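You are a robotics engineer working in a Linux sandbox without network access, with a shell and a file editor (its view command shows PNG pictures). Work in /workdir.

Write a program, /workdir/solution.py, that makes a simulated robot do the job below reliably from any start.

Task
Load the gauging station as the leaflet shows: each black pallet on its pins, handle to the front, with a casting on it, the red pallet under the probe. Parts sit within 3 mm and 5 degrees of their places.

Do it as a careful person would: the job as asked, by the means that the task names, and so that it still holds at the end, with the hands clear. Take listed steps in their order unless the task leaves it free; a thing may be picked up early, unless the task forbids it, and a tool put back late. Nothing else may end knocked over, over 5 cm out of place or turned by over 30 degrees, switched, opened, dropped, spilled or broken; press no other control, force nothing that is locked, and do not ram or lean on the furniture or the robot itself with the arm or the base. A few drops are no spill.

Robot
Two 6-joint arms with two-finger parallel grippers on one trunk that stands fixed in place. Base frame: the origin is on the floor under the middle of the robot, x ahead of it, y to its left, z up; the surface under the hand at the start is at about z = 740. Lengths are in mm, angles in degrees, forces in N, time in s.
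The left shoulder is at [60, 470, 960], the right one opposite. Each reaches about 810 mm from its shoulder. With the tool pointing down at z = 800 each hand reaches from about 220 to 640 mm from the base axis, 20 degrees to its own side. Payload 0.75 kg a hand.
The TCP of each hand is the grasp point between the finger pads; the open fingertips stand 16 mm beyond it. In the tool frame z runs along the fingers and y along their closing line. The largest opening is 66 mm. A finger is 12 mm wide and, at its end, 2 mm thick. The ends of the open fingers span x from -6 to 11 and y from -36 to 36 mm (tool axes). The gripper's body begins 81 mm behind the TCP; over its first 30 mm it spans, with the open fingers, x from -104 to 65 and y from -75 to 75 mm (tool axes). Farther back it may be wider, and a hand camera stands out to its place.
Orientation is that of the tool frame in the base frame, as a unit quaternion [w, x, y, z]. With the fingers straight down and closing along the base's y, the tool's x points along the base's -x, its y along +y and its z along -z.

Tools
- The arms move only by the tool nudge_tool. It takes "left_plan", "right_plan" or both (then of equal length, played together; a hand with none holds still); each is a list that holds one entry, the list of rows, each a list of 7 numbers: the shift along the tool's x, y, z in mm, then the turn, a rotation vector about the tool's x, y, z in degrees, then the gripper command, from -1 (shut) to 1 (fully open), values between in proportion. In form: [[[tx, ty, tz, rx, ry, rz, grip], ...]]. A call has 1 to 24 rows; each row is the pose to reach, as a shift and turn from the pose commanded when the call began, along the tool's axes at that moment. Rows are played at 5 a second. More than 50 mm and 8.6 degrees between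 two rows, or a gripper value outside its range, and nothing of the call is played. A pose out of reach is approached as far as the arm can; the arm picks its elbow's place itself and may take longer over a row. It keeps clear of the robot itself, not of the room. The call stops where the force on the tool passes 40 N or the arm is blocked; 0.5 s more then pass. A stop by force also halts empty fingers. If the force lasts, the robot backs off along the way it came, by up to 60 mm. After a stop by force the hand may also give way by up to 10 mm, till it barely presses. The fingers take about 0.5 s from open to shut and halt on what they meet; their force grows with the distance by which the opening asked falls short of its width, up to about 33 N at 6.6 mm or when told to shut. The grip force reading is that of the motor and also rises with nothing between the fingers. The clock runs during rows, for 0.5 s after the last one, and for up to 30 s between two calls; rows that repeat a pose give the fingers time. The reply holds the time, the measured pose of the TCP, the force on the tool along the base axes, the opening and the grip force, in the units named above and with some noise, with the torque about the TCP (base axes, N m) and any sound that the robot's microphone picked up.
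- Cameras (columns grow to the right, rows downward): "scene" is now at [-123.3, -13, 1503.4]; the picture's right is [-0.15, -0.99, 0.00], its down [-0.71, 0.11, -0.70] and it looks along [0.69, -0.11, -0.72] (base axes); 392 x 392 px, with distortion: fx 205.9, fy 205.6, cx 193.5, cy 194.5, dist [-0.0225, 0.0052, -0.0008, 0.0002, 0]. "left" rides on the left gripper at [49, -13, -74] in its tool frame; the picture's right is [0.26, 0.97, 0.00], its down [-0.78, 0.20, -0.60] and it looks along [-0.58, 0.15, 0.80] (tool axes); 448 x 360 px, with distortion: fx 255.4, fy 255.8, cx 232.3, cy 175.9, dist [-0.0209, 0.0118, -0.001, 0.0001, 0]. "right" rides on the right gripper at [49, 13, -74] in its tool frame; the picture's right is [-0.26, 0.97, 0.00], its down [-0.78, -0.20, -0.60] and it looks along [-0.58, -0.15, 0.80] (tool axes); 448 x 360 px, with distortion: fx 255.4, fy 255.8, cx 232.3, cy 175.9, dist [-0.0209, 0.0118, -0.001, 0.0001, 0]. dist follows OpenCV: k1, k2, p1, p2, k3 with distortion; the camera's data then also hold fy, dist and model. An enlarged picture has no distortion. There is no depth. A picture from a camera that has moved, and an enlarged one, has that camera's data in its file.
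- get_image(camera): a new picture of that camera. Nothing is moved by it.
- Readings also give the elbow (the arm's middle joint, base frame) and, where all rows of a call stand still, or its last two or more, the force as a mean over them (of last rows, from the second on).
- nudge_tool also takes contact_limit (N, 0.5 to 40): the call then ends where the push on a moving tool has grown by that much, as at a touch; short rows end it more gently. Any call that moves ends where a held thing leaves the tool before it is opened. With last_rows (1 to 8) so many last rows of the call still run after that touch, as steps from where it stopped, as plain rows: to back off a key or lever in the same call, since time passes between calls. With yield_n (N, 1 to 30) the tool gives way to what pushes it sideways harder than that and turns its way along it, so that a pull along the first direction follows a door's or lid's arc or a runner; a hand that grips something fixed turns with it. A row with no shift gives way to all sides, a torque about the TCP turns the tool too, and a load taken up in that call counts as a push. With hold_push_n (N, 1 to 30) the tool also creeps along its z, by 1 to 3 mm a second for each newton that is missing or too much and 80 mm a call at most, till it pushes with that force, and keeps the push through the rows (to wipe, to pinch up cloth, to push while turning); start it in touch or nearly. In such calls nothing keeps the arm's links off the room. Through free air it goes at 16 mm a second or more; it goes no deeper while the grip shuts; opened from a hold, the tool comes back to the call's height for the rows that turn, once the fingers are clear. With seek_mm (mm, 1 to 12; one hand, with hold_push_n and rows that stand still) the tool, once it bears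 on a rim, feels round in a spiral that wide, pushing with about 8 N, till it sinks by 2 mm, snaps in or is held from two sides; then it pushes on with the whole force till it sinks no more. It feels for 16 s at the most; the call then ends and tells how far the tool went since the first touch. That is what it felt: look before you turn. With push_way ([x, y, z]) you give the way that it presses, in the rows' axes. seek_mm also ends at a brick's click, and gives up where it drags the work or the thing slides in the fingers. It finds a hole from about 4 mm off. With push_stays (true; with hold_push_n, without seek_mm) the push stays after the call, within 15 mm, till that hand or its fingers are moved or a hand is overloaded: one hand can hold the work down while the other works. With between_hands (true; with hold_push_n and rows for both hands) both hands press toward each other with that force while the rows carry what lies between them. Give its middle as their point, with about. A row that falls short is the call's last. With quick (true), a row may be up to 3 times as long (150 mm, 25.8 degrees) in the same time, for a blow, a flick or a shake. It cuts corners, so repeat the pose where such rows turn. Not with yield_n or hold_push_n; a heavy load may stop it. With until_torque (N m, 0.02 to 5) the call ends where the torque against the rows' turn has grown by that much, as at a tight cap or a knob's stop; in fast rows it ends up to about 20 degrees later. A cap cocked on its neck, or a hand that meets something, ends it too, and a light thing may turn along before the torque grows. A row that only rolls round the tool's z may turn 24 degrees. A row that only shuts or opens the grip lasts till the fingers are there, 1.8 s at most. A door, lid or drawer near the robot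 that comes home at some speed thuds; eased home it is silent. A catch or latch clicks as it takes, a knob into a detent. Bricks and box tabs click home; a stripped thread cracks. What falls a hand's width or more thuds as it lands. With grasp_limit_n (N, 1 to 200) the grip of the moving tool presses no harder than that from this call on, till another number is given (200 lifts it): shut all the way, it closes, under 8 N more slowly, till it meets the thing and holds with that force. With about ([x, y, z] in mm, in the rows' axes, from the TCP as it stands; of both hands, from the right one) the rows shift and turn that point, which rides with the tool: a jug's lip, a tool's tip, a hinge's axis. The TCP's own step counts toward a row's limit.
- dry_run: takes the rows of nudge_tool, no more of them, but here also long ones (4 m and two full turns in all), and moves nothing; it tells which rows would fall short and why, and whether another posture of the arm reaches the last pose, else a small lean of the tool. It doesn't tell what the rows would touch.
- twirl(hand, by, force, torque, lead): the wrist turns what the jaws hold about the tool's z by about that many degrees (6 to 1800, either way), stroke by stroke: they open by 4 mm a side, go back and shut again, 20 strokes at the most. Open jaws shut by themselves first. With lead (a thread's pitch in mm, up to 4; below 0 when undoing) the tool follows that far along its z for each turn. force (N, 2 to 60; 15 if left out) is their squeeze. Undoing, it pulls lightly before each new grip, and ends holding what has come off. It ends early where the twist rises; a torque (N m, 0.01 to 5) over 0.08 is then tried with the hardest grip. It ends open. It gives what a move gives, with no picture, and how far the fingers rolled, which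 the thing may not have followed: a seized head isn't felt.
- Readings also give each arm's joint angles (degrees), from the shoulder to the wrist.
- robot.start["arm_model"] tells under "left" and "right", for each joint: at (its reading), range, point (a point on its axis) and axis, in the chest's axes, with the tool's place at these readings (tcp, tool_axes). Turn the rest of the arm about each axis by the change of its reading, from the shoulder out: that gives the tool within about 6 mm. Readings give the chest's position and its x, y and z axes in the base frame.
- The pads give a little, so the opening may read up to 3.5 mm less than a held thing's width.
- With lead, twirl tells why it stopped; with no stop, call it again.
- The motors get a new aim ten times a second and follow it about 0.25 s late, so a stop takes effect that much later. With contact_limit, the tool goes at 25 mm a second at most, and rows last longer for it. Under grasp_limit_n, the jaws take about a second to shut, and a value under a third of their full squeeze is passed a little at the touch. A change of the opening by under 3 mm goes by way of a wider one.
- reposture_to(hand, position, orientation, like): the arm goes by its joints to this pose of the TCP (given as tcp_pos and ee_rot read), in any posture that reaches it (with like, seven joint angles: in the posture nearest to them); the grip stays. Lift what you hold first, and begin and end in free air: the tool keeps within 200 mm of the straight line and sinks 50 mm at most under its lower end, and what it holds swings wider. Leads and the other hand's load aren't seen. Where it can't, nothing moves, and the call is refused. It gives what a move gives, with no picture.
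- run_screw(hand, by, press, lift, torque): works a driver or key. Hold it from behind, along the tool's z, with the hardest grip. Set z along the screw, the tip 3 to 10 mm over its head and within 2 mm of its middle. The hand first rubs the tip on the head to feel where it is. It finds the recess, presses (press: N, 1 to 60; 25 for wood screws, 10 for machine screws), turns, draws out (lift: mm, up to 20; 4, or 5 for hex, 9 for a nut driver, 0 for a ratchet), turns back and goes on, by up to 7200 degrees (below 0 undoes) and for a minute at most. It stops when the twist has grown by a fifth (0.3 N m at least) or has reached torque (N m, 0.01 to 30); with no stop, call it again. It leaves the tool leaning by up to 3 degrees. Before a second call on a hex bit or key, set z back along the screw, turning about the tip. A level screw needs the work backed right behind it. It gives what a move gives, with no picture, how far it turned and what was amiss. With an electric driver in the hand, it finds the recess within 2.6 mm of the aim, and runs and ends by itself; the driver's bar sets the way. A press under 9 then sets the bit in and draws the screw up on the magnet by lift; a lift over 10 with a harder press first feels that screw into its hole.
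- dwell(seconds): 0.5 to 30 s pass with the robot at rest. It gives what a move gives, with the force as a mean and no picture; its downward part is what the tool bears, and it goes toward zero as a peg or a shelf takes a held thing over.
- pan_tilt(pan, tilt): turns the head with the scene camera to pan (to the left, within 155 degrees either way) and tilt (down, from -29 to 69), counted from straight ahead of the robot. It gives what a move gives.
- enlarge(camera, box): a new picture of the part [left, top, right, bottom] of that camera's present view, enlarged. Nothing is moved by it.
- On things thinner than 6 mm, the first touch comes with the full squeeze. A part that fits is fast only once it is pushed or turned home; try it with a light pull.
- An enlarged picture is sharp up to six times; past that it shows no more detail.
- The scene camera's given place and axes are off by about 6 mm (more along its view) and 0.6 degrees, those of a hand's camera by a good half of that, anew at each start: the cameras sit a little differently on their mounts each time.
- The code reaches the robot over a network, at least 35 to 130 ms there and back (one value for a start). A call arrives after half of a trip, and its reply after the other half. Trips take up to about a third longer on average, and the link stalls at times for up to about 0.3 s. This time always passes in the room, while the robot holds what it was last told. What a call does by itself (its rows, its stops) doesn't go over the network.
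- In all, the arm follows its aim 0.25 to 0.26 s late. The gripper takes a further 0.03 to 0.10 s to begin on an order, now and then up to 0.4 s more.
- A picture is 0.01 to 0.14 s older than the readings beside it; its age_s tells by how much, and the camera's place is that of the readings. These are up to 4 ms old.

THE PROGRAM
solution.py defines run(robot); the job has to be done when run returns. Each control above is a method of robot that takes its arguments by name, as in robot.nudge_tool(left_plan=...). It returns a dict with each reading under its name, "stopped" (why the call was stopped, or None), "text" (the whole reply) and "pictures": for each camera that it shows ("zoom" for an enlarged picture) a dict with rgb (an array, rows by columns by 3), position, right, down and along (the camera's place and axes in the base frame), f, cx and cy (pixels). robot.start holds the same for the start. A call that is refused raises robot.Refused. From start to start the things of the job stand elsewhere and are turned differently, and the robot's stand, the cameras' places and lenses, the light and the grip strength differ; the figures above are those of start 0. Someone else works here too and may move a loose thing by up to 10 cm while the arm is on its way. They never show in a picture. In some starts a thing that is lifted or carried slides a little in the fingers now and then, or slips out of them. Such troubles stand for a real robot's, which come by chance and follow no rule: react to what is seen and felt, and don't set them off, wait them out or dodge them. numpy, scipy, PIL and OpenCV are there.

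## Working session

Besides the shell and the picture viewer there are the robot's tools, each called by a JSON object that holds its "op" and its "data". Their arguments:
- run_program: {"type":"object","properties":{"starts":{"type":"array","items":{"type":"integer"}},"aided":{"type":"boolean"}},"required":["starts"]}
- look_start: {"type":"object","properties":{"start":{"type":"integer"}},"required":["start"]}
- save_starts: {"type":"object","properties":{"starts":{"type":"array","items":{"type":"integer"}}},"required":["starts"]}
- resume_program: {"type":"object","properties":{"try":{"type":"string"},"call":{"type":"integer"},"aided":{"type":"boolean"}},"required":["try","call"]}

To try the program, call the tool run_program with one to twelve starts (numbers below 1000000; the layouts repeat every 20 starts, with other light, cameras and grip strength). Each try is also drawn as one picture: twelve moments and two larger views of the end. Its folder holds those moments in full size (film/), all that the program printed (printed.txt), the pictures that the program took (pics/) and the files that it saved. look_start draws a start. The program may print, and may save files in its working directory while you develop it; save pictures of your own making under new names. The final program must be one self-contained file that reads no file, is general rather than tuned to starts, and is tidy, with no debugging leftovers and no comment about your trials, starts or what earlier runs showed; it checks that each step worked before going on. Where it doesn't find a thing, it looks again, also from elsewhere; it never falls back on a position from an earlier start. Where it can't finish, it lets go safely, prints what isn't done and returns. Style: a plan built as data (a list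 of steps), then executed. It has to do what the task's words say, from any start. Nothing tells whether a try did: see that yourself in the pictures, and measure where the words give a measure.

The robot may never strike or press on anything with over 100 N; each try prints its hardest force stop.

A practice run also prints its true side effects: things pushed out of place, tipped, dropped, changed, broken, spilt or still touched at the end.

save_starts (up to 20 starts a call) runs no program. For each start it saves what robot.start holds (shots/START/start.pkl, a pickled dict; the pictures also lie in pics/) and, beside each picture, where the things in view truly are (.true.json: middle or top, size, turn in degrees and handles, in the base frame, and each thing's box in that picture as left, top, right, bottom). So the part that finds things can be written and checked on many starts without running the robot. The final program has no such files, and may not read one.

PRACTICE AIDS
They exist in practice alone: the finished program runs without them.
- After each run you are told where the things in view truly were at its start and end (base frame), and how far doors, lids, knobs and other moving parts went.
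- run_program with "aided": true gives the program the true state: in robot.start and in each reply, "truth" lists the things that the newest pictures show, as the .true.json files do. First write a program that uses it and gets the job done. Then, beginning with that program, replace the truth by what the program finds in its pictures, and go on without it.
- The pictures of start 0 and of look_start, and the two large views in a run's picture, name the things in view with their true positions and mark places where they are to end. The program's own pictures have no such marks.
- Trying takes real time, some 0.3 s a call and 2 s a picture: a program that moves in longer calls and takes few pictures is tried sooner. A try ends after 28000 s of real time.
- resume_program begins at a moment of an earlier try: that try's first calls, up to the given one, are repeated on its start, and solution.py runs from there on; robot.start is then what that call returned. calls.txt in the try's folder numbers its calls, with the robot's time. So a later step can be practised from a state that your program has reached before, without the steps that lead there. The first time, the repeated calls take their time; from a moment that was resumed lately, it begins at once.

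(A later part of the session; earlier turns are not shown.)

View /workdir/view/m.png

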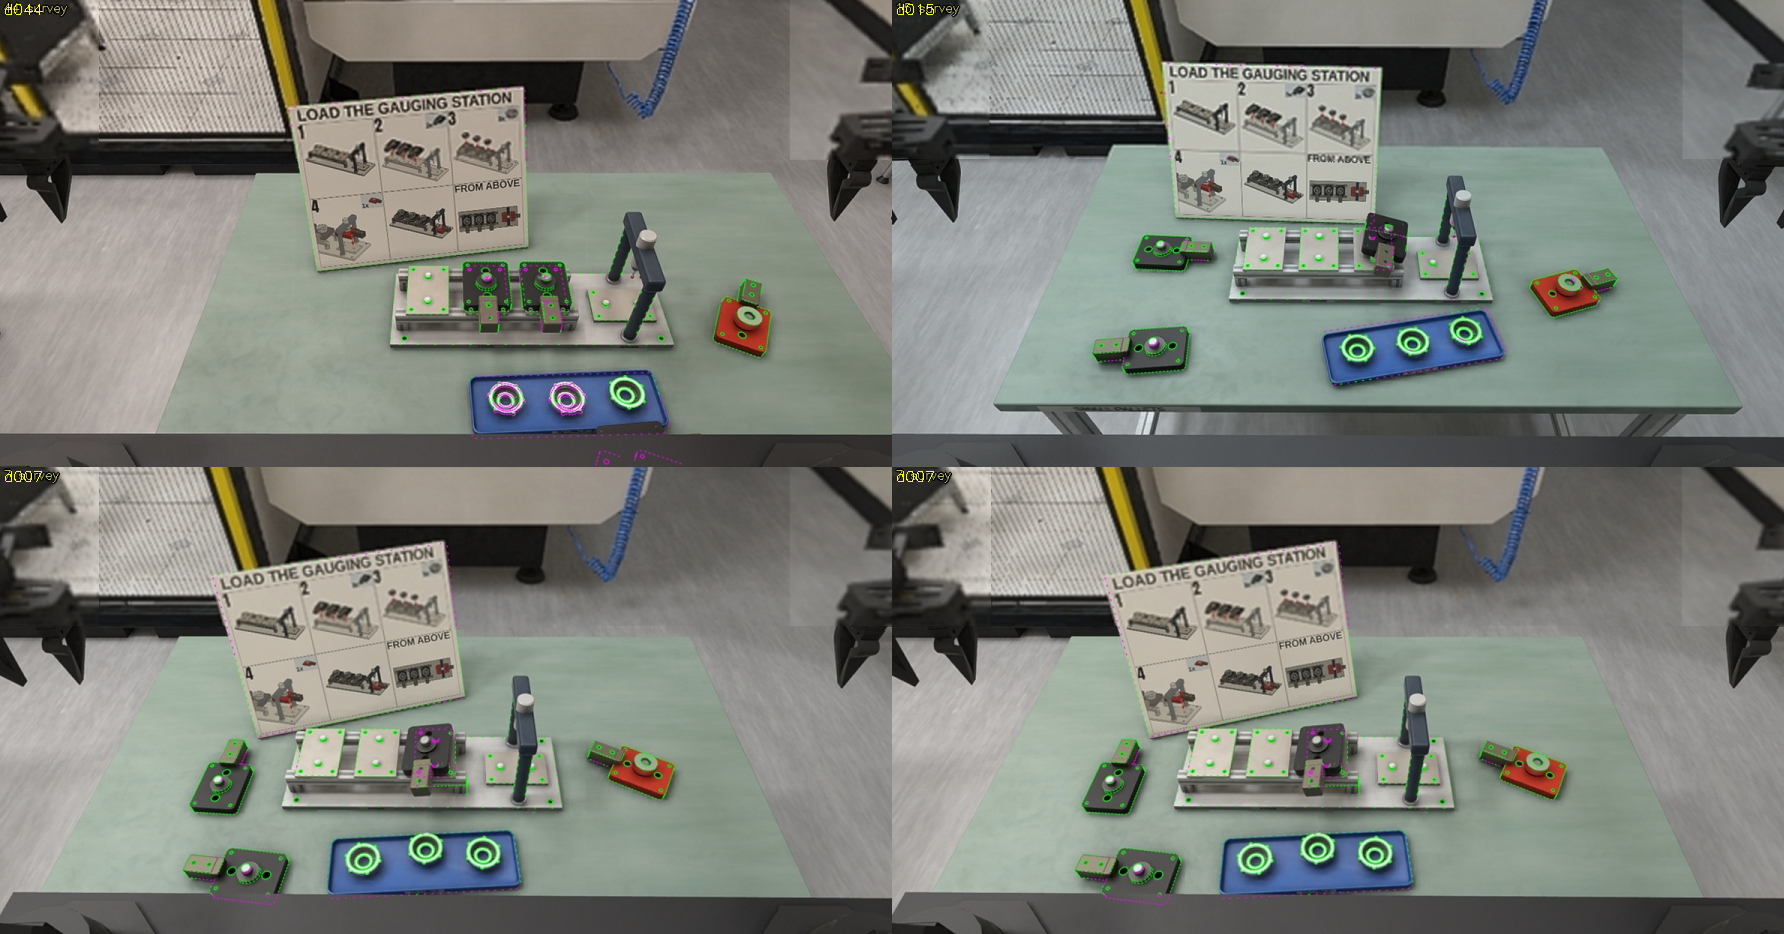

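```bash
cd /workdir && grep -v "^check\|corr\|  off" runs/050_start201/dbg.txt | sed 's/np.float64//g' | cut -c1-150 | sed -n 18,125p
```

```text
1 survey 
things s l t r b b b c c c
===== black pallet in the right nest 46 call 17
move black right 0.5 raw 0.92 grip z [-0.    0.34 -0.94] at -69.0 [ 299.58 -587.32] from [ 244.6  -423.73  740.      0.      0.     91.32]
2 right sights black 0.99/149
3 right sights black 0.91/101
   at grip [ 0.43 -0.56  1.07 -0.24 -0.19  0.12]
   width 57.7
INJECT black 11 27 call 28
LOST at [ 264.43 -526.43  779.      0.38   -0.6    91.82] width 0.0
TROUBLE the black pallet has slipped out of the fingers
   find black 7 [((0.95), 136), ((0.94), 135), ((0.43), 57), ((0.42), 53), ((0.33), 61)]
   found black [ 262.82 -519.06  740.      0.      0.     85.02] 0.95 136 raw z 743.0 tilt 1.0
4 survey 
things s l t r b b c c c b
===== black pallet in the right nest 86 call 40
move black right 0.58 raw 0.55 grip z [ 0.  0. -1.] at -69.0 seat from [ 262.82 -519.06  740.      0.      0.     85.02]
5 right sights black 0.90/152
6 right sights black 0.89/109
   at grip [-0.29 -0.48  0.78 -0.05  0.04  0.14]
   width 57.8
INJECT black 46 83 call 54
LOST at [ 226.47 -281.05  870.3    -0.26   -0.35   85.16] width 0.0
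TROUBLE the black pallet has slipped out of the fingers
   find black 7 [((0.44), 59), ((0.35), 62), ((0.37), 53), ((0.32), 61), ((0.45), 43)]
   find black 31 [((0.67), 31), ((0.63), 24), ((0.53), 25), ((0.49), 27), ((0.55), 24)]
   find black 31 [((0.45), 76), ((0.35), 58), ((0.6), 24), ((0.42), 22), ((0.18), 27)]
   find black 31 [((0.39), 45), ((0.31), 43), ((0.42), 26), ((0.35), 18), ((0.15), 25)]
   find black 31 [((0.65), 75), ((0.59), 65), ((0.5), 96), ((0.46), 64), ((0.47), 58)]
   find black 31 [((0.83), 25), ((0.84), 21), ((0.81), 21), ((0.83), 20), ((0.78), 21)]
   find black 31 [((0.54), 15), ((0.6), 12), ((0.5), 13), ((0.52), 12), ((0.42), 15)]
   find black 31 [((0.47), 25), ((0.4), 23), ((0.4), 21), ((0.45), 18), ((0.36), 17)]
7 survey 
8 right sights station 0.99/188
   find black 2 [((0.64), 73), ((0.64), 75), ((0.56), 54), ((0.56), 53)]
   find black 31 [((0.6), 28), ((0.38), 41), ((0.39), 36), ((0.32), 39), ((0.3), 40)]
   find black 31 [((0.55), 16), ((0.59), 10), ((0.6), 9), ((0.43), 12), ((0.56), 9)]
   find black 31 [((0.91), 21), ((0.61), 14), ((0.32), 12), (0.0, 0), (0.0, 0)]
   find black 31 [((0.56), 18), ((0.53), 19), ((0.7), 14), ((0.65), 15), ((0.55), 17)]
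   find black 31 [((0.44), 46), ((0.45), 45), ((0.67), 28), ((0.58), 32), ((0.4), 41)]
   find black 31 [((0.78), 18), ((1.0), 14), ((0.69), 18), ((0.34), 30), ((0.36), 27)]
   find black 31 [((0.45), 111), ((0.42), 98), ((0.42), 102), ((0.41), 81), ((0.4), 92)]
9 round 
10 right sights station 0.99/254
   find black 1 [((0.39), 46), ((0.48), 36)]
   find black 31 [((0.7), 99), ((0.58), 53), ((0.34), 44), ((0.32), 40), ((0.3), 34)]
   find black 31 [((0.46), 13), (0.0, 0), (0.0, 0), (0.0, 0), (0.0, 0)]
   find black 31 [((0.61), 11), ((0.53), 8), ((0.54), 7), ((0.42), 8), ((0.43), 6)]
   find black 31 [((0.72), 56), ((0.57), 66), ((0.64), 51), ((0.52), 79), ((0.5), 59)]
   find black 31 [((0.8), 51), ((1.0), 23), ((0.75), 21), ((0.58), 25), ((0.42), 18)]
   found black [ 131.   -308.16  751.25   -6.27  -10.77 -114.87] 0.8 51 raw z 751.0 tilt 10.0
11 round 
things s l t r b b c c c b?
===== black pallet in the right nest 1051 call 76
move black left 0.33 raw 0.96 grip z [ 0.   -0.17 -0.98] at -69.0 [298.21 102.68] from [259.77 105.96 740.     0.     0.   -72.61]
12 left sights black 0.97/183
13 left sights black 0.91/141
   at grip [0.07 0.81 0.16 0.08 0.   0.  ]
   width 63.1
TROUBLE the fingers don't close rightly on the black pallet
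14 survey 
things s l t r b b c c c b?
===== black pallet in the right nest 1130 call 97
move black left 0.23 raw 0.92 grip z [-0.   -0.34 -0.94] at -69.0 [298.27  72.68] from [260.35 105.53 740.51  -0.02  -0.14 -72.71]
15 left sights black 0.99/144
16 left sights black 0.96/115
   at grip [ 1.63  0.62  2.09  0.08 -0.37  0.07]
   width 57.6
INJECT black 7 8 call 109
LOST at [295.26  73.01 779.07  -0.28  -0.15 -79.94] width 0.1
TROUBLE the black pallet has slipped out of the fingers
17 survey 
things s l t r b c c c b? b
===== black pallet in the right nest 1205 call 122
move black left 0.34 raw 1.0 grip z [ 0.  0. -1.] at -69.0 [298.21 102.68] from [295.26  73.01 740.07  -0.28  -0.15 -79.94]
18 left sights black 0.90/139
19 left sights black 0.92/133
   at grip [ 0.83  0.84  1.54  0.09 -0.23  0.21]
   width 57.6
INJECT black 65 63 call 136
LOST at [297.12 103.21 777.71  -0.06  -0.06  80.19] width 0.0
TROUBLE the black pallet has slipped out of the fingers
   find black 7 [((0.96), 191), ((0.68), 132), ((0.47), 61), ((0.42), 57), ((0.43), 51)]
   found black [294.93 108.57 740.     0.     0.    81.13] 0.96 191 raw z 742.0 tilt 1.0
20 survey 
things s l t r b c c c b? b
===== black pallet in the right nest 1324 call 149
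move black right 0.59 raw 0.58 grip z [-0.   -0.17 -0.98] at -69.0 seat from [294.93 108.57 740.     0.     0.    81.13]
21 right sights black 0.95/192
22 right sights black 0.97/163
   at grip [-0.23  0.72  0.89 -0.03 -0.02  0.05]
   width 57.7
23 left sights station 0.89/215
24 left black 0.91/119
25 left sights station 0.88/310
26 left black 0.90/124
   LOAD [ 1.21 -0.92 40.99  0.05 -0.11  0.3 ] shift [ 0.06 -6.42 -1.96] twist [-1.66 -0.39 -4.69]
27 left black 0.88/126
   LOAD [-0.63 -0.65  9.83 -0.02  0.15  0.05] shift [-0.12 -6.01 -1.81] twist [-1.5  -0.36 -4.75]
28 left black 0.86/123
   LOAD [ 0.37 -0.14  0.19 -0.22 -0.27 -0.03] shift [ 0.06 -6.29 -2.18] twist [-1.69 -0.46 -4.71]
29 left black 0.87/153
   FINAL [-0.02 -0.32  0.14 -0.34 -0.06 -0.06]
30 survey 
things s l t r b c c c b? b*
===== black pallet in the middle nest 1505 call 188
move black left 0.54 raw 0.84 grip z [-0.   -0.34 -0.94] at -69.0 seat from [ 410.34  193.91  740.     -0.     -0.   -118.02]
31 left sights black 0.97/143
```

```bash
cd /workdir && grep -v "^check" runs/050_start214/dbg.txt | sed 's/np.float64//g' | awk '/===== casting in the right/{f=1} /casting in the middle/{f=0} /===== red/{f=1} f' | cut -c1-330 | head -150
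```

```text
===== casting in the right nest 308 call 164
move casting right 1.04 raw 0.9 grip z [-0.34  0.   -0.94] at 6.0 seat from [ 394.09 -238.69  744.      0.      0.     26.  ]
39 right sights casting 1.00/132
   corr right q [ 47.2  20.2 110.3 -26.   49.6 -81.8] shift [  4.12 -10.27   1.74] twist [-2.1  -1.05  0.32]
40 right sights casting 1.00/132
   corr right q [ 46.1  26.5 111.6 -27.3  41.  -78.5] shift [  3.59 -10.77   1.46] twist [-1.34 -0.94  0.61]
   at grip [ 0.88 -0.58  1.05 -0.26 -0.05 -0.12]
   width 52.6
INJECT casting 18 34 call 176
LOST at [ 436.13 -167.94  873.67   -0.29   -0.82  158.19] width 0.1
TROUBLE the casting has slipped out of the fingers
41 survey 
things s l t r b* b* b* c c c?
===== casting in the right nest 345 call 189
move casting right 0.9 raw 0.41 grip z [-0.64  0.   -0.77] at 8.0 seat from [ 436.13 -167.94  753.67   -0.29   -0.82  158.19]
42 right sights casting 0.99/137
   corr right q [ 58.9  30.3  99.7 -51.   54.6 -66.9] shift [ 3.98 -8.25  3.24] twist [-0.57 -2.05  0.36]
43 right sights casting 1.00/132
   corr right q [ 56.4  36.8  99.1 -52.8  49.  -63.8] shift [ 4.13 -8.11  3.02] twist [-0.58 -1.59  0.43]
   at grip [ 0.94  0.08 -0.51 -0.22 -0.09 -0.31]
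   width 52.1
44 left sights station 0.84/362
   corr left q [ -30.6   36.2   55.6  -43.2   59.2 -140.4] shift [ 5.97  0.29 12.23] twist [-4.02  1.94 -0.83]
45 left casting 0.96/87
   off [ 4.52 -0.72  5.05  0.66  2.68 -0.09]
46 left sights station 0.83/576
   corr left q [ -30.7   36.2   55.6  -43.1   59.2 -140.4] shift [ 5.49  0.31 11.9 ] twist [-4.03  1.75 -0.83]
47 left casting 0.92/86
   off [ 1.66  0.81 -3.46  0.33 -0.25 -0.09]
   LOAD [ 1.69  1.09 39.77  0.28 -0.24 -0.08] shift [-2.67 -7.9   4.27] twist [-1.59 -4.01  0.27]
48 left casting 0.94/97
   off [-0.16  0.3  -0.36  0.01  0.    0.3 ]
   LOAD [-0.28  0.42 17.02  0.03 -0.21  0.21] shift [-2.51 -8.25  3.91] twist [-1.59 -4.01  0.57]
49 left casting 0.94/101
   off [  2.83  -0.06   1.27   0.14 -10.71  -0.01]
   LOAD [  0.72   0.37   2.84   0.09 -10.45  -0.01] shift [-2.33 -8.15  6.42] twist [-1.69  6.7   0.72]
50 left casting 0.94/94
   off [ 1.07 -1.58  0.57 -0.18  0.37  0.3 ]
   LOAD [ 0.43  0.37 19.54 -0.29  0.44  0.  ] shift [-3.49 -6.65  6.94] twist [-1.53  6.33  1.02]
51 left casting 0.89/92
   off [  4.75   0.28   1.24   0.59 -15.64   0.09]
TROUBLE the casting has turned in the fingers
move casting right 0.45 raw 1.0 grip z [-0.64  0.   -0.77] at 8.0 [ 399.09 -364.41] from [ 558.58 -124.99  864.74   23.75    0.36  178.01]
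STOP call 226 clock: 501.3 | left_tcp_pos: [329.6, 479.9, 1097.7] | left_ee_rot: [-0.004, -0.002, 1.0, 0.001] | left_force: [1.6, 0.4, 0.0] | left_ft_torque: [-0.02, 0.07, 0.01] | left_width: 65.9 | left_finger_force: 0.1 | left_joint angles: [-2.0, -16.2, 0.0, 99.9, -0.1, 96.8, -1.9] | left_elbow: [35.3, 470.1, 1265.3] | right_
STOP call 227 clock: 503.9 | left_tcp_pos: [329.5, 480.0, 1097.6] | left_ee_rot: [-0.004, -0.002, 1.0, 0.001] | left_force: [0.9, 0.8, 0.2] | left_ft_torque: [0.0, 0.07, -0.02] | left_width: 65.9 | left_finger_force: 0.0 | left_joint angles: [-2.0, -16.2, 0.0, 100.0, -0.1, 96.8, -1.9] | left_elbow: [35.3, 470.1, 1265.3] | right_
   find casting 10 [((0.92), 119), ((0.5), 60), ((0.35), 43), ((0.33), 43), ((0.33), 41)]
   found casting [ 410.6  -342.38  744.      0.      0.     22.11] 0.92 119 raw z 728.0 tilt 2.0
52 survey 
things s l t r b* b* b* c c c
===== casting in the right nest 457 call 237
move casting right 0.91 raw 0.9 grip z [ 0.34  0.   -0.94] at -1.0 seat from [ 410.6  -342.38  744.      0.      0.     22.11]
53 right sights casting 0.95/145
   corr right q [  9.1  14.  120.3  28.7  43.4 -93.8] shift [-5.43 -7.93  2.72] twist [-2.01  1.32  0.54]
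54 right sights casting 0.96/147
   corr right q [   9.3   22.1  121.4   39.1   34.6 -105.2] shift [-6.43 -7.07  2.85] twist [-1.82  1.11  0.81]
   at grip [ 0.22 -0.77 -0.3  -0.09 -0.1   0.36]
   width 52.7
55 left sights station 0.91/386
   corr left q [-69.9  38.2  87.1 100.3  45.5  29.9] shift [20.62 17.34 -3.6 ] twist [0.14 2.37 4.9 ]
56 left casting 0.91/85
   off [ 3.99 -2.82 -1.68 -0.09 -1.56 -1.93]
57 left sights station 0.88/663
   corr left q [-69.9  38.2  87.2 100.3  45.5  29.8] shift [21.09 17.31 -3.87] twist [0.15 2.37 4.85]
58 left casting 0.90/84
   off [ 1.45 -0.7  -1.19 -0.05  0.07  0.01]
   LOAD [ 1.6   0.93 45.77  0.35 -0.26  0.13] shift [ -1.5  -10.49  -0.08] twist [-1.97 -0.34 -1.14]
59 left casting 0.93/85
   off [ 0.1   0.02  0.21 -0.05 -0.09  0.07]
   LOAD [-1.89  1.22 17.47  0.19  0.22  0.17] shift [ -1.43 -10.44   0.13] twist [-2.02 -0.43 -1.07]
60 left casting 0.90/84
   off [-0.5   0.45  0.01  0.05  0.05  0.04]
   LOAD [-0.74  1.21 17.59  0.11 -0.18  0.31] shift [ -1.91 -10.02   0.14] twist [-1.97 -0.38 -1.03]
61 left casting 0.93/85
   off [ 0.19 -0.15 -0.03  0.26  0.12  0.31]
   LOAD [ 0.48 -0.57  0.55  0.3   0.16  0.38] shift [ -1.68 -10.27   0.11] twist [-1.71 -0.26 -0.71]
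62 left casting 0.95/122
   off [-0.03 -0.04 -1.01 -0.22 -0.14 -0.1 ]
   FINAL [ 0.45 -0.61 -0.46  0.07  0.02  0.28]
63 survey 
things s l t r b* b* b* c c c*
===== red pallet under the probe 710 call 361
move red right 0.53 raw 0.55 grip z [ 0.29  0.   -0.96] at -73.0 seat from [ 559.03 -473.12  740.      0.      0.    -32.01]
86 right sights red 0.93/156
   corr right q [ 11.6  18.3 110.8 -17.8  39.5 146.4] shift [ 0.86 -7.82  0.35] twist [-2.17  0.01  0.42]
87 right sights red 0.20/29
TROUBLE the right hand doesn't see the red pallet
   find red 3 [((0.96), 161), ((0.96), 160), ((0.11), 19), ((0.09), 14), ((0.08), 14)]
   found red [ 477.75 -495.29  740.      0.      0.    -22.66] 0.96 161 raw z 739.0 tilt 0.0
88 survey 
things s l t b* b* b* c* c* c* r
===== red pallet under the probe 737 call 376
move red right 0.54 raw 1.0 grip z [ 0.  0. -1.] at -69.0 [ 489.25 -484.29] from [ 477.75 -495.29  740.      0.      0.    -22.66]
89 right sights red 0.96/152
   corr right q [  1.1  12.3 117.1   0.1  50.5 113.5] shift [-0.31 -9.13  0.23] twist [-2.01  0.63  0.23]
90 right sights red 0.88/118
   corr right q [  0.2  18.6 119.9   3.   40.7 111. ] shift [-0.44 -8.42  0.85] twist [-1.69  1.    0.37]
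   at grip [ 0.25  0.12  1.51  0.18 -0.04  0.03]
   width 57.5
INJECT red 17 24 call 388
LOST at [ 499.02 -480.43  778.14    0.26   -0.06   43.45] width 0.0
TROUBLE the red pallet has slipped out of the fingers
   find red 3 [((0.94), 175), ((0.94), 174), ((0.1), 17), ((0.1), 17), ((0.08), 14)]
   found red [ 495.67 -478.64  740.      0.      0.     43.2 ] 0.94 175 raw z 740.0 tilt 0.0
91 survey 
things s l t b* b* b* c* c* c* r
===== red pallet under the probe 781 call 401
move red right 0.63 raw 0.6 grip z [ 0.29  0.   -0.96] at -73.0 seat from [ 495.67 -478.64  740.      0.      0.     43.2 ]
92 right sights red 0.84/142
   corr right q [-16.7  13.5 119.3  22.9  40.7  13.5] shift [-3.47 -5.46 -0.95] twist [-0.82  1.09  0.6 ]
93 right sights red 0.82/116
   corr right q [-16.2  21.5 120.   30.7  32.2   5.6] shift [-2.79 -4.4  -0.94] twist [-0.42  1.09  0.94]
   at grip [-0.67 -0.34  1.09 -0.05 -0.13 -0.11]
   width 62.2
94 left sights station 0.88/154
   corr left q [-73.2  47.8  49.1  35.3  45.8 -85.9] shift [13.19  5.13 -6.81] twist [0.67 4.08 1.74]
95 left red 0.84/115
   off [-5.52 -4.42 -2.93 -0.05  1.38 -0.65]
96 left sights station 0.88/255
   corr left q [-73.2  47.8  49.2  35.3  45.7 -85.8] shift [12.51  4.25 -5.86] twist [0.78 4.16 1.84]
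97 left red 0.82/113
   off [ 0.21  2.85 -1.63  0.54 -0.07  0.28]
   LOAD [-104.89    1.74   29.91    0.13    0.09    0.17] shift [-1.47 -9.13 -3.96] twist [-1.73  1.58  0.58]
98 left red 0.79/96
   off [ 0.11 -0.31 -0.34 -0.11 -0.3   0.29]
   LOAD [-55.07  -1.02  12.76  -0.05  -0.21   0.1 ] shift [-0.83 -9.14 -4.67] twist [-1.44  1.47  0.87]
99 left red 0.81/119
   off [-0.24  0.61 -0.17 -0.35  0.44 -0.41]
   LOAD [-0.34  0.81 11.35 -0.25  0.35 -0.51] shift [-2.11 -9.2  -4.27] twist [-1.87  1.13  0.46]
100 left red 0.81/118
   off [-0.18  0.3  -0.18  0.07 -0.04  0.27]
   LOAD [-0.53 -0.78 -0.54 -0.23 -0.17  0.09] shift [-2.04 -9.38 -4.51] twist [-1.83  1.19  0.73]
101 left red 0.85/124
   off [ 0.27  0.11 -0.66  0.34  0.32 -0.17]
   FINAL [-0.26 -0.68 -1.2   0.11  0.15 -0.07]
102 survey 
things s l t b* b* b* c* c* c* r*
862 144
```

```bash
cd /workdir && cat build.sh && wc -l src/*.py && ls
```

```text
#!/bin/bash
# build.sh: development build | build.sh final | build.sh test.py (instead of z_run) | build.sh + extra.py (appended)
cd /workdir
if [ "$1" = final ]; then cat src/[a-z]_*.py | grep -v '# DBG$' > solution.py
elif [ "$1" = + ]; then cat src/[a-z]_*.py dbg.py $2 > solution.py
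elif [ -n "$1" ]; then cat src/[a-y]_*.py dbg.py $1 > solution.py
else cat src/[a-z]_*.py dbg.py > solution.py; fi
   85 src/a_base.py
  273 src/b_shapes.py
  198 src/c_vision.py
  159 src/d_arm.py
  253 src/e_survey.py
  145 src/f_hand.py
  272 src/g_plan.py
  350 src/h_cell.py
   35 src/z_run.py
 1770 total
a.txt
a_tmp.py
b.txt
ba.py
bridge.pkl
build.sh
close.pkl
dbg.py
dev.py
devv.py
explib.py
g1.py
g10.py
g11.py
g12.py
g13.py
g14.py
g15.py
g16.py
g17.py
g18.py
g19.py
g2.py
g3.py
g4.py
g5.py
g6.py
g7.py
g8.py
g9.py
g_plan_old.py
geo1.py
geo2.pkl
geo2.py
h1.py
h2.py
h3.py
h4.py
h5.py
h6.py
h7.py
inject.py
kin0.py
mont.py
par.sh
pics
runs
seeks.py
shots
solution.py
src
src_bak5
src_bak6
src_bak7
src_bak8
start0
summ.sh
survey
t1.py
t10.py
t11.py
t2.py
t3.py
t30.py
t31.py
t32.py
t33.py
t34.py
t35.py
t36.py
t37.py
t38.py
t4.py
t5.py
t6.py
t7.py
t8.py
t9.py
view
vis.py
```

```bash
cd /workdir && cat src/a_base.py src/b_shapes.py
```

```text
import contextlib
import copy
import functools
import itertools
from dataclasses import dataclass

import cv2
import numpy as np
from scipy.spatial import ConvexHull
from scipy.spatial.transform import Rotation


class Trouble(Exception):
    """A move didn't work out; blame is a hand and its place, where another choice of them may help."""

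    def __init__(self, text, *blame):
        super().__init__(text)
        self.blame = blame


class Stuck(Exception):
    """The job can't go on."""


# ---------------------------------------------------------------- poses (4 x 4, mm and degrees)

inv = np.linalg.inv
norm = np.linalg.norm


def turn(vector):
    """The rotation matrix of a rotation vector."""
    return cv2.Rodrigues(np.radians(np.asarray(vector, float)))[0]


def rotvec(matrix):
    return np.degrees(Rotation.from_matrix(matrix[:3, :3]).as_rotvec())


def frame(position=(0, 0, 0), axes=None):
    pose = np.eye(4)
    pose[:3, 3] = position
    if axes is not None:
        pose[:3, :3] = axes
    return pose


def level(x, y, z, yaw=0.0):
    return frame((x, y, z), turn((0, 0, yaw)))


def shifted(pose, x=0.0, y=0.0, z=0.0):
    return frame((x, y, z)) @ pose


def apply(pose, points):
    return np.asarray(points, float) @ pose[:3, :3].T + pose[:3, 3]


def yaw_of(pose):
    return np.degrees(np.arctan2(pose[1, 0] - pose[0, 1], pose[0, 0] + pose[1, 1]))


def tilt_of(pose):
    return np.degrees(np.arccos(np.clip(pose[2, 2], -1, 1)))


def wrap(angle, period=360.0):
    return (angle + period / 2) % period - period / 2


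def blend(first, second, share):
    axes = turn(share * rotvec(second[:3, :3] @ first[:3, :3].T)) @ first[:3, :3]
    return frame(first[:3, 3] + share * (second[:3, 3] - first[:3, 3]), axes)


def eased(count):
    """Shares of a way that begin and end slowly."""
    return (1 - np.cos(np.pi * np.arange(1, count + 1) / count)) / 2


def gap(first, second):
    """The distance and the angle between two poses."""
    return norm(first[:3, 3] - second[:3, 3]), norm(rotvec(first[:3, :3].T @ second[:3, :3]))


# ---------------------------------------------------------------- shapes of the things

# How the colour changes from the inside of an outline to its outside.
DARK = np.array([0.25, 0.5, 0.25])
BRIGHT = -DARK
RED = np.array([-0.6, 0.5, 0.1])
BLUE = np.array([0.5, 0.2, -0.7])
EITHER = np.zeros(3)  # brighter or darker, as the metal happens to shine
# From where an outline is one: only where its side wall faces the camera, only where not, or only edge on.
NEAR, ALWAYS, FAR, EDGE_ON = 1, 0, -1, 2


def edge_rows(points, outward, colour, seen, along=None):
    """Edge samples, a row each: place, tangent, outward normal, colour step, from where it is seen."""
    count = len(points)
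    along = np.cross([0, 0, 1.0], outward) if along is None else along
    columns = [np.broadcast_to(c, (count, 3)) for c in (points, along, outward, colour)]
    return np.column_stack(columns + [np.full(count, seen)])


def arc(x, y, z, radius, colour, seen=ALWAYS, count=10, start=0.0, span=360.0):
    angles = np.radians(start + span * (np.arange(count) + 0.5) / count)
    outward = np.column_stack([np.cos(angles), np.sin(angles), np.zeros(count)])
    return edge_rows([x, y, z] + radius * outward, outward, colour, seen)


def line(first, second, outward, colour, seen=ALWAYS, spacing=6.0):
    first, way = np.array(first, float), np.subtract(second, first)
    count = max(1, round(norm(way) / spacing))
    points = first + np.outer((np.arange(count) + 0.5) / count, way)
    return edge_rows(points, np.array(outward, float), colour, seen, way / norm(way))


def outline(x0, x1, y0, y1, z, radius, colour, seen=ALWAYS, spacing=6.0):
    """A level rectangle with rounded corners."""
    a, b, c, d = x0 + radius, x1 - radius, y0 + radius, y1 - radius
    rows = [line((a, y0, z), (b, y0, z), (0, -1, 0), colour, seen, spacing),
            line((a, y1, z), (b, y1, z), (0, 1, 0), colour, seen, spacing),
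            line((x0, c, z), (x0, d, z), (-1, 0, 0), colour, seen, spacing),
            line((x1, c, z), (x1, d, z), (1, 0, 0), colour, seen, spacing)]
    if radius > 4:
        for quarter, (x, y) in enumerate([(b, d), (a, d), (a, c), (b, c)]):
            rows.append(arc(x, y, z, radius, colour, seen, 2, 90 * quarter, 90))
    return np.vstack(rows)


def moved_edges(rows, pose):
    axes = pose[:3, :3].T
    return np.column_stack([apply(pose, rows[:, :3]), rows[:, 3:6] @ axes, rows[:, 6:9] @ axes, rows[:, 9:]])


def uprights(x, y, radius, z0, z1, colour, count, start=0, span=350):
    """The side of a standing round, which is an outline where it is seen edge on."""
    side = line((radius, 0, z0), (radius, 0, z1), (1, 0, 0), colour, EDGE_ON, (z1 - z0) / count)
    return np.vstack([moved_edges(side, level(x, y, 0, yaw)) for yaw in range(start, start + span + 1, 10)])


def corners(x, y):
    return [(x, y), (-x, y), (-x, -y), (x, -y)]


def box(x0, x1, y0, y1, z0, z1):
    return np.array(list(itertools.product((x0, x1), (y0, y1), (z0, z1))), float)


def drum(x, y, radius, z0, z1, sides=12):
    angles = 2 * np.pi * np.arange(sides) / sides
    return np.array([(x + radius * np.cos(a), y + radius * np.sin(a), z) for a in angles for z in (z0, z1)])


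class Shape:
    """A rigid thing: the edges that show in a picture, and the convex solids that it fills."""

    def __init__(self, edges=(), solids=(box(0, 0.1, 0, 0.1, 0, 0.1),)):
        self.edges = np.vstack(edges) if len(edges) else np.zeros((0, 13))
        self.hulls = [ConvexHull(solid) for solid in solids]
        planes = [np.unique(hull.equations.round(4), axis=0) for hull in self.hulls]
        self.planes = np.vstack(planes)
        self.firsts = np.cumsum([0] + [len(part) for part in planes[:-1]])
        vertices = np.vstack(solids)
        self.low, self.high = vertices.min(axis=0), vertices.max(axis=0)

    def skin(self):
        """Points spread over its surface."""
        points = []
        for hull in self.hulls:
            for triangle in hull.points[hull.simplices]:
                count = 1 + int(norm(triangle - np.roll(triangle, 1, axis=0), axis=1).max() / 8)
                shares = [(a, b, count - a - b) for a in range(count + 1) for b in range(count + 1 - a)]
                points.append(np.array(shares) @ triangle / count)
        points = np.vstack([hull.points for hull in self.hulls] + points)
        return points[np.unique((points / 11).round(), axis=0, return_index=True)[1]]

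    def heights(self, points):
        return points @ self.planes[:, :3].T + self.planes[:, 3]

    def hides(self, eye, points, margin):
        """Which points it hides from the eye when grown by margin; all in its own frame."""
        if not len(points):
            return np.zeros(0, bool)
        start, end = self.heights(points) - margin, self.heights(eye) - margin
        inward = start > end
        crossing = start / np.where(inward, start - end, np.minimum(start - end, -1e-9))
        enter = np.maximum.reduceat(np.where(inward, crossing, 0), self.firsts, axis=1)
        leave = np.minimum.reduceat(np.where(inward, 1, crossing), self.firsts, axis=1)
        return (np.maximum(enter, 0) < np.minimum(leave, 1)).any(axis=1)

    def distance(self, points, limit):
        """How near the points, given in its own frame, come to it; limit at the most."""
        near = points[((points > self.low - limit) & (points < self.high + limit)).all(axis=1)]
        if not len(near):
            return limit
        return min(limit, np.maximum.reduceat(self.heights(near), self.firsts, axis=1).min())


PIN_SPACING, PIN_HEIGHT = 28.0, 7.0  # a pin from the middle of its nest, and over its plate
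TABLE_Z, TRAY_FLOOR = 740.0, 4.0
STORE_TOP, GAUGE_TOP, GAUGE_Y = 62.0, 20.0, -245.0
BOSS_TOP, SPIGOT_TOP = 22.0, 34.0
NESTS = [level(0, y, STORE_TOP) for y in (100, 0, -100)] + [level(0, GAUGE_Y, GAUGE_TOP, 90)]


def pallet_shape(red):
    """Origin under the middle of the body; the handle points along -x."""
    body, fitting, bevel = (RED, -RED, 16.1) if red else (DARK, BRIGHT, 15.3)
    edges = [outline(-49.85, 49.85, -39.85, 39.85, bevel, 8, body, FAR), outline(-50, 50, -40, 40, 0.8, 8, DARK, NEAR)]
    edges += [uprights(x, y, 7.8, 2, 14, body, 3, 90 * quarter, 90) for quarter, (x, y) in enumerate(corners(42, 32))]
    edges += [arc(x, 0, 15.9, 6.2 if red else 6.7, -RED if red else DARK, count=14) for x in (-PIN_SPACING, PIN_SPACING)]
    edges += [arc(x, y, 16.2, 2.45, fitting, count=6) for x, y in corners(41, 31)]
    edges += [arc(x, 0, 30, 3.3, DARK, count=8) for x in (-60, -85)]
    edges += [line((-97.5, -11, 28.6), (-97.5, 11, 28.6), (-1, 0, 0), DARK, FAR),
              line((-40.1, -11, 28.9), (-40.1, 11, 28.9), (1, 0, 0), fitting, FAR),
              line((-40.9, -11, 29.1), (-40.9, 11, 29.1), (1, 0, 0), BRIGHT, NEAR)]
    for side in (-1, 1):
        edges += [line((-94, 14.75 * side, 28.1), (-68, 14.75 * side, 28.1), (0, side, 0), DARK, FAR),
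                  line((-94, 13.9 * side, 29), (-50, 13.9 * side, 29), (0, side, 0), BRIGHT, NEAR),
                  line((-94, 14.5 * side, 5.7), (-56, 14.5 * side, 5.7), (0, side, 0), DARK, NEAR),
                  uprights(-95.6, 12.7 * side, 1.85, 8, 28, DARK, 4, 135 - 45 * side, 90)]
    if red:
        edges += [arc(0, 0, 38.2, 19.6, BRIGHT, FAR, count=16), arc(0, 0, 37.5, 19.7, BRIGHT, NEAR, count=24),
                  arc(0, 0, 38.3, 9.6, DARK, count=16)]
        top = drum(0, 0, 20, BOSS_TOP, 38)
    else:
        edges += [arc(0, 0, 31.9, 8.55, BRIGHT, NEAR, count=16), arc(0, 0, 34, 6.5, BRIGHT, FAR, count=12),
                  arc(0, 0, 20.9, 17.4, BRIGHT, NEAR, count=20), arc(0, 0, 16.3, 17.8, DARK, NEAR, count=20)]
        top = drum(0, 0, 8.5, BOSS_TOP, SPIGOT_TOP)
    plate = np.vstack([drum(x, y, 8, 0, 16) for x, y in corners(42, 32)])
    return Shape(edges, [plate, box(-97.6, -40.2, -14.7, 14.7, 6, 29.8), drum(0, 0, 17.5, 16, BOSS_TOP), top])


def station_shape():
    """Origin on the table under the middle nest of the store; the nests lie along y."""
    nest = [arc(x, y, 0.2, 2.6, DARK, count=8) for x, y in corners(45, 27)]
    for x in (-PIN_SPACING, PIN_SPACING):
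        nest += [arc(x, 0, 4.45, 5.8, BRIGHT, NEAR, count=12), arc(x, 0, 0.1, 5.9, DARK, NEAR, count=12)]
    nest += [outline(-54.4, 54.4, -35.5, 35.5, -0.4, 2, BRIGHT, NEAR, 12)]
    edges = [moved_edges(np.vstack(nest), place) for place in NESTS]
    edges += [moved_edges(outline(-54.4, 54.4, -35.5, 35.5, 0, 2, BRIGHT, FAR, 12), place) for place in NESTS[:3]]
    edges += [arc(x, y, 13.6, 4.4, DARK, count=8) for x in (-70, 70) for y in (-300, 140)]
    edges += [outline(-81.7, 81.7, -319.5, 164, 11.4, 2, RED * [1, 1, -1], FAR, 20),
              outline(-81.7, 81.7, -319.7, 164, 12, 2, BRIGHT, NEAR, 30)]
    edges += [uprights(x, GAUGE_Y, 10.4, 24, 132, DARK, 6) for x in (-65, 65)]
    solids = [box(-82, 82, -320, 164, 0, 12), box(-78, 78, GAUGE_Y - 13, GAUGE_Y + 13, 138, 165)]
    solids += [apply(place, box(-54.5, 54.5, -35.5, 35.5, -7, 0)) for place in NESTS]
    solids += [box(x - 10, x + 10, -155, 155, 12, 56) for x in (-44, 44)]
    solids += [drum(x, GAUGE_Y, radius, 12, top, 8) for x in (-65, 65) for radius, top in ((11, 140), (15, 20))]
    solids += [drum(0, GAUGE_Y, radius, low, top, 6) for radius, low, top in ((3, 90, 120), (9, 112, 140), (13, 165, 188))]
    return Shape(edges, solids)


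LUG_PITCH = 60


def casting_shape(close):
    """Origin under the middle of the bore; a lug points along x. From close by, its shine depends on the view."""
    bright, dark = (EITHER, EITHER) if close else (BRIGHT, DARK)
    between_lugs = np.arange(1, 37) % 6 != 0
    edges = [arc(0, 0, 20, 26.53, bright, count=36, start=5)[between_lugs], arc(0, 0, 20, 20.97, dark, count=36),
             arc(0, 0, 10, 14.05, bright, count=24), arc(0, 0, 10, 9.55, dark, count=18)]
    if close:
        edges += [arc(0, 0, 1.7, 23.95, EITHER, NEAR, count=36), arc(0, 0, 15, 27, EITHER, NEAR, 36, 5)[between_lugs]]
    lug = arc(26.83, 0, 19.8, 2.6, bright, count=4, start=-80, span=160)
    edges += [moved_edges(lug, level(0, 0, 0, yaw)) for yaw in range(0, 360, LUG_PITCH)]
    wall = [(x, y, z) for x, z in ((20, 0), (23.2, 0), (26.4, 20), (20, 20)) for y in (-5.3, 5.3)]
    return Shape(edges, [apply(level(0, 0, 0, yaw), wall) for yaw in range(0, 360, 24)] + [drum(0, 0, 23.2, 0, 3)])


def tray_shape():
    edges = [outline(-50, 50, -150, 150, 13.5, 10, BLUE, FAR, 12), outline(-50, 50, -150, 150, 0.5, 10, BLUE, NEAR, 12)]
    rims = [box(-50, 50, y - 1.5, y + 1.5, 0, 14) for y in (-148.5, 148.5)]
    rims += [box(x - 1.5, x + 1.5, -150, 150, 0, 14) for x in (-48.5, 48.5)]
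    return Shape(edges, rims)


def leaflet_shape():
    """Origin under the middle of its front edge; it leans back along x."""
    edges = [line((0, -210, 1), (0, 210, 1), (-1, 0, 0), BRIGHT, spacing=12),
             line((144, -210, 265), (144, 210, 265), (0, 0, 1), BRIGHT, spacing=24)]
    edges += [line((0, y, 1), (144, y, 265), (0, y / 210, 0), BRIGHT, spacing=12) for y in (-210, 210)]
    return Shape(edges, [[(x, y, z) for x, z in ((0, 0), (144, 265), (193, 0)) for y in (-210, 210)]])


@functools.lru_cache(maxsize=None)
def fingers_shape(width):
    """Both fingers with their carriages, in the tool's frame."""
    tip = [(-2, 0, 15.4), (7.4, 0, 15.4), (-2, 2.1, 15.4), (7.4, 2.1, 15.4)]
    blade = np.array(tip + [(-24.6, 5.9, -51), (-22, 27.5, -45), (19.8, 5.3, -45), (19.8, 27.5, -45)])
    edges, solids = [], []
    for side in (-1, 1):
        def place(points):
            return (np.array(points) + [0, width / 2, 0]) * [1, side, 1]
        solids += [place(blade), place(box(-24, 25, 5, 28, -72, -45))]
        edges += [line(*place([tip[0], (-14, 3.1, -20)]), (-1, 0, 0), DARK, spacing=3),
                  line(*place([(-1, 0, 15.4), (6.4, 0, 15.4)]), (0, 0, 1), DARK, spacing=1),
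                  line(*place([tip[3], (13.7, 14.9, -15)]), (1, side / 2, 0), DARK, spacing=3)]
    return Shape(edges, solids)


SHAPES = {"black": pallet_shape(False), "red": pallet_shape(True), "casting": casting_shape(False),
          "station": station_shape(), "tray": tray_shape(), "leaflet": leaflet_shape()}
CLOSE_SHAPES = dict(SHAPES, casting=casting_shape(True))
LUG_RING = Shape([arc(0, 0, 19.5, 28, BRIGHT, count=180)], [drum(0, 0, 26.4, 0, 20, 24)])
GRIPPER = Shape(solids=[box(-24, 24, -75, 75, -100, -72), box(-34, 24, -24, 24, -132, -72), box(24, 65, -24, 24, -92, -69),
                        [(x, y, z) for x, z in ((-97, -98), (-110, -122), (-68, -140), (-34, -110)) for y in (-23, 23)],
                        drum(0, 0, 38, -228, -130, 8)])
LINK = Shape(solids=[drum(0, 0, 42, 0, 305, 8)])
PLATFORM = Shape(solids=[box(-300, 176, -700, 700, 600, 832)]
                 + [drum(60, y, radius, 832, top) for y in (-470, 470) for radius, top in ((100, 945), (75, 1020))])
PLATFORM_EDGE = line((179, -380, 832), (179, 380, 832), (1, 0, 0), DARK, spacing=10)


@dataclass(eq=False)
class Thing:
    """A shape at a pose in the room."""
    kind: str
    pose: np.ndarray
    shape: Shape = None

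    def __post_init__(self):
        self.shape = self.shape or SHAPES[self.kind]

    @property
    def points(self):
        return apply(self.pose, self.shape.skin)

    def moved(self, shift):
        return Thing(self.kind, shifted(self.pose, *shift), self.shape)


def nearest(points, things, limit):
    """How near the points come to the things; limit at the most."""
    low, high = points.min(axis=0), points.max(axis=0)
    middle, radius = (low + high) / 2, norm(high - low) / 2
    for thing in things:
        back = inv(thing.pose)
        centre = apply(back, middle)
        if norm(centre - np.clip(centre, thing.shape.low, thing.shape.high)) < radius + limit:
            limit = min(limit, thing.shape.distance(apply(back, points), max(limit, 1)))
    return limit


def apart(thing, things, limit):
    """How near a thing comes to the table and to others, their thin parts included."""
    points = thing.points
    return min([points[:, 2].min() - TABLE_Z, nearest(points, things, limit)]
               + [nearest(other.points, [thing], limit) for other in things])


def fall(thing, things):
    """How far a thing would sink before it meets something."""
    return next(depth for depth in itertools.count(0, 3) if apart(thing.moved((0, 0, -depth)), things, 2) < 2)
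```

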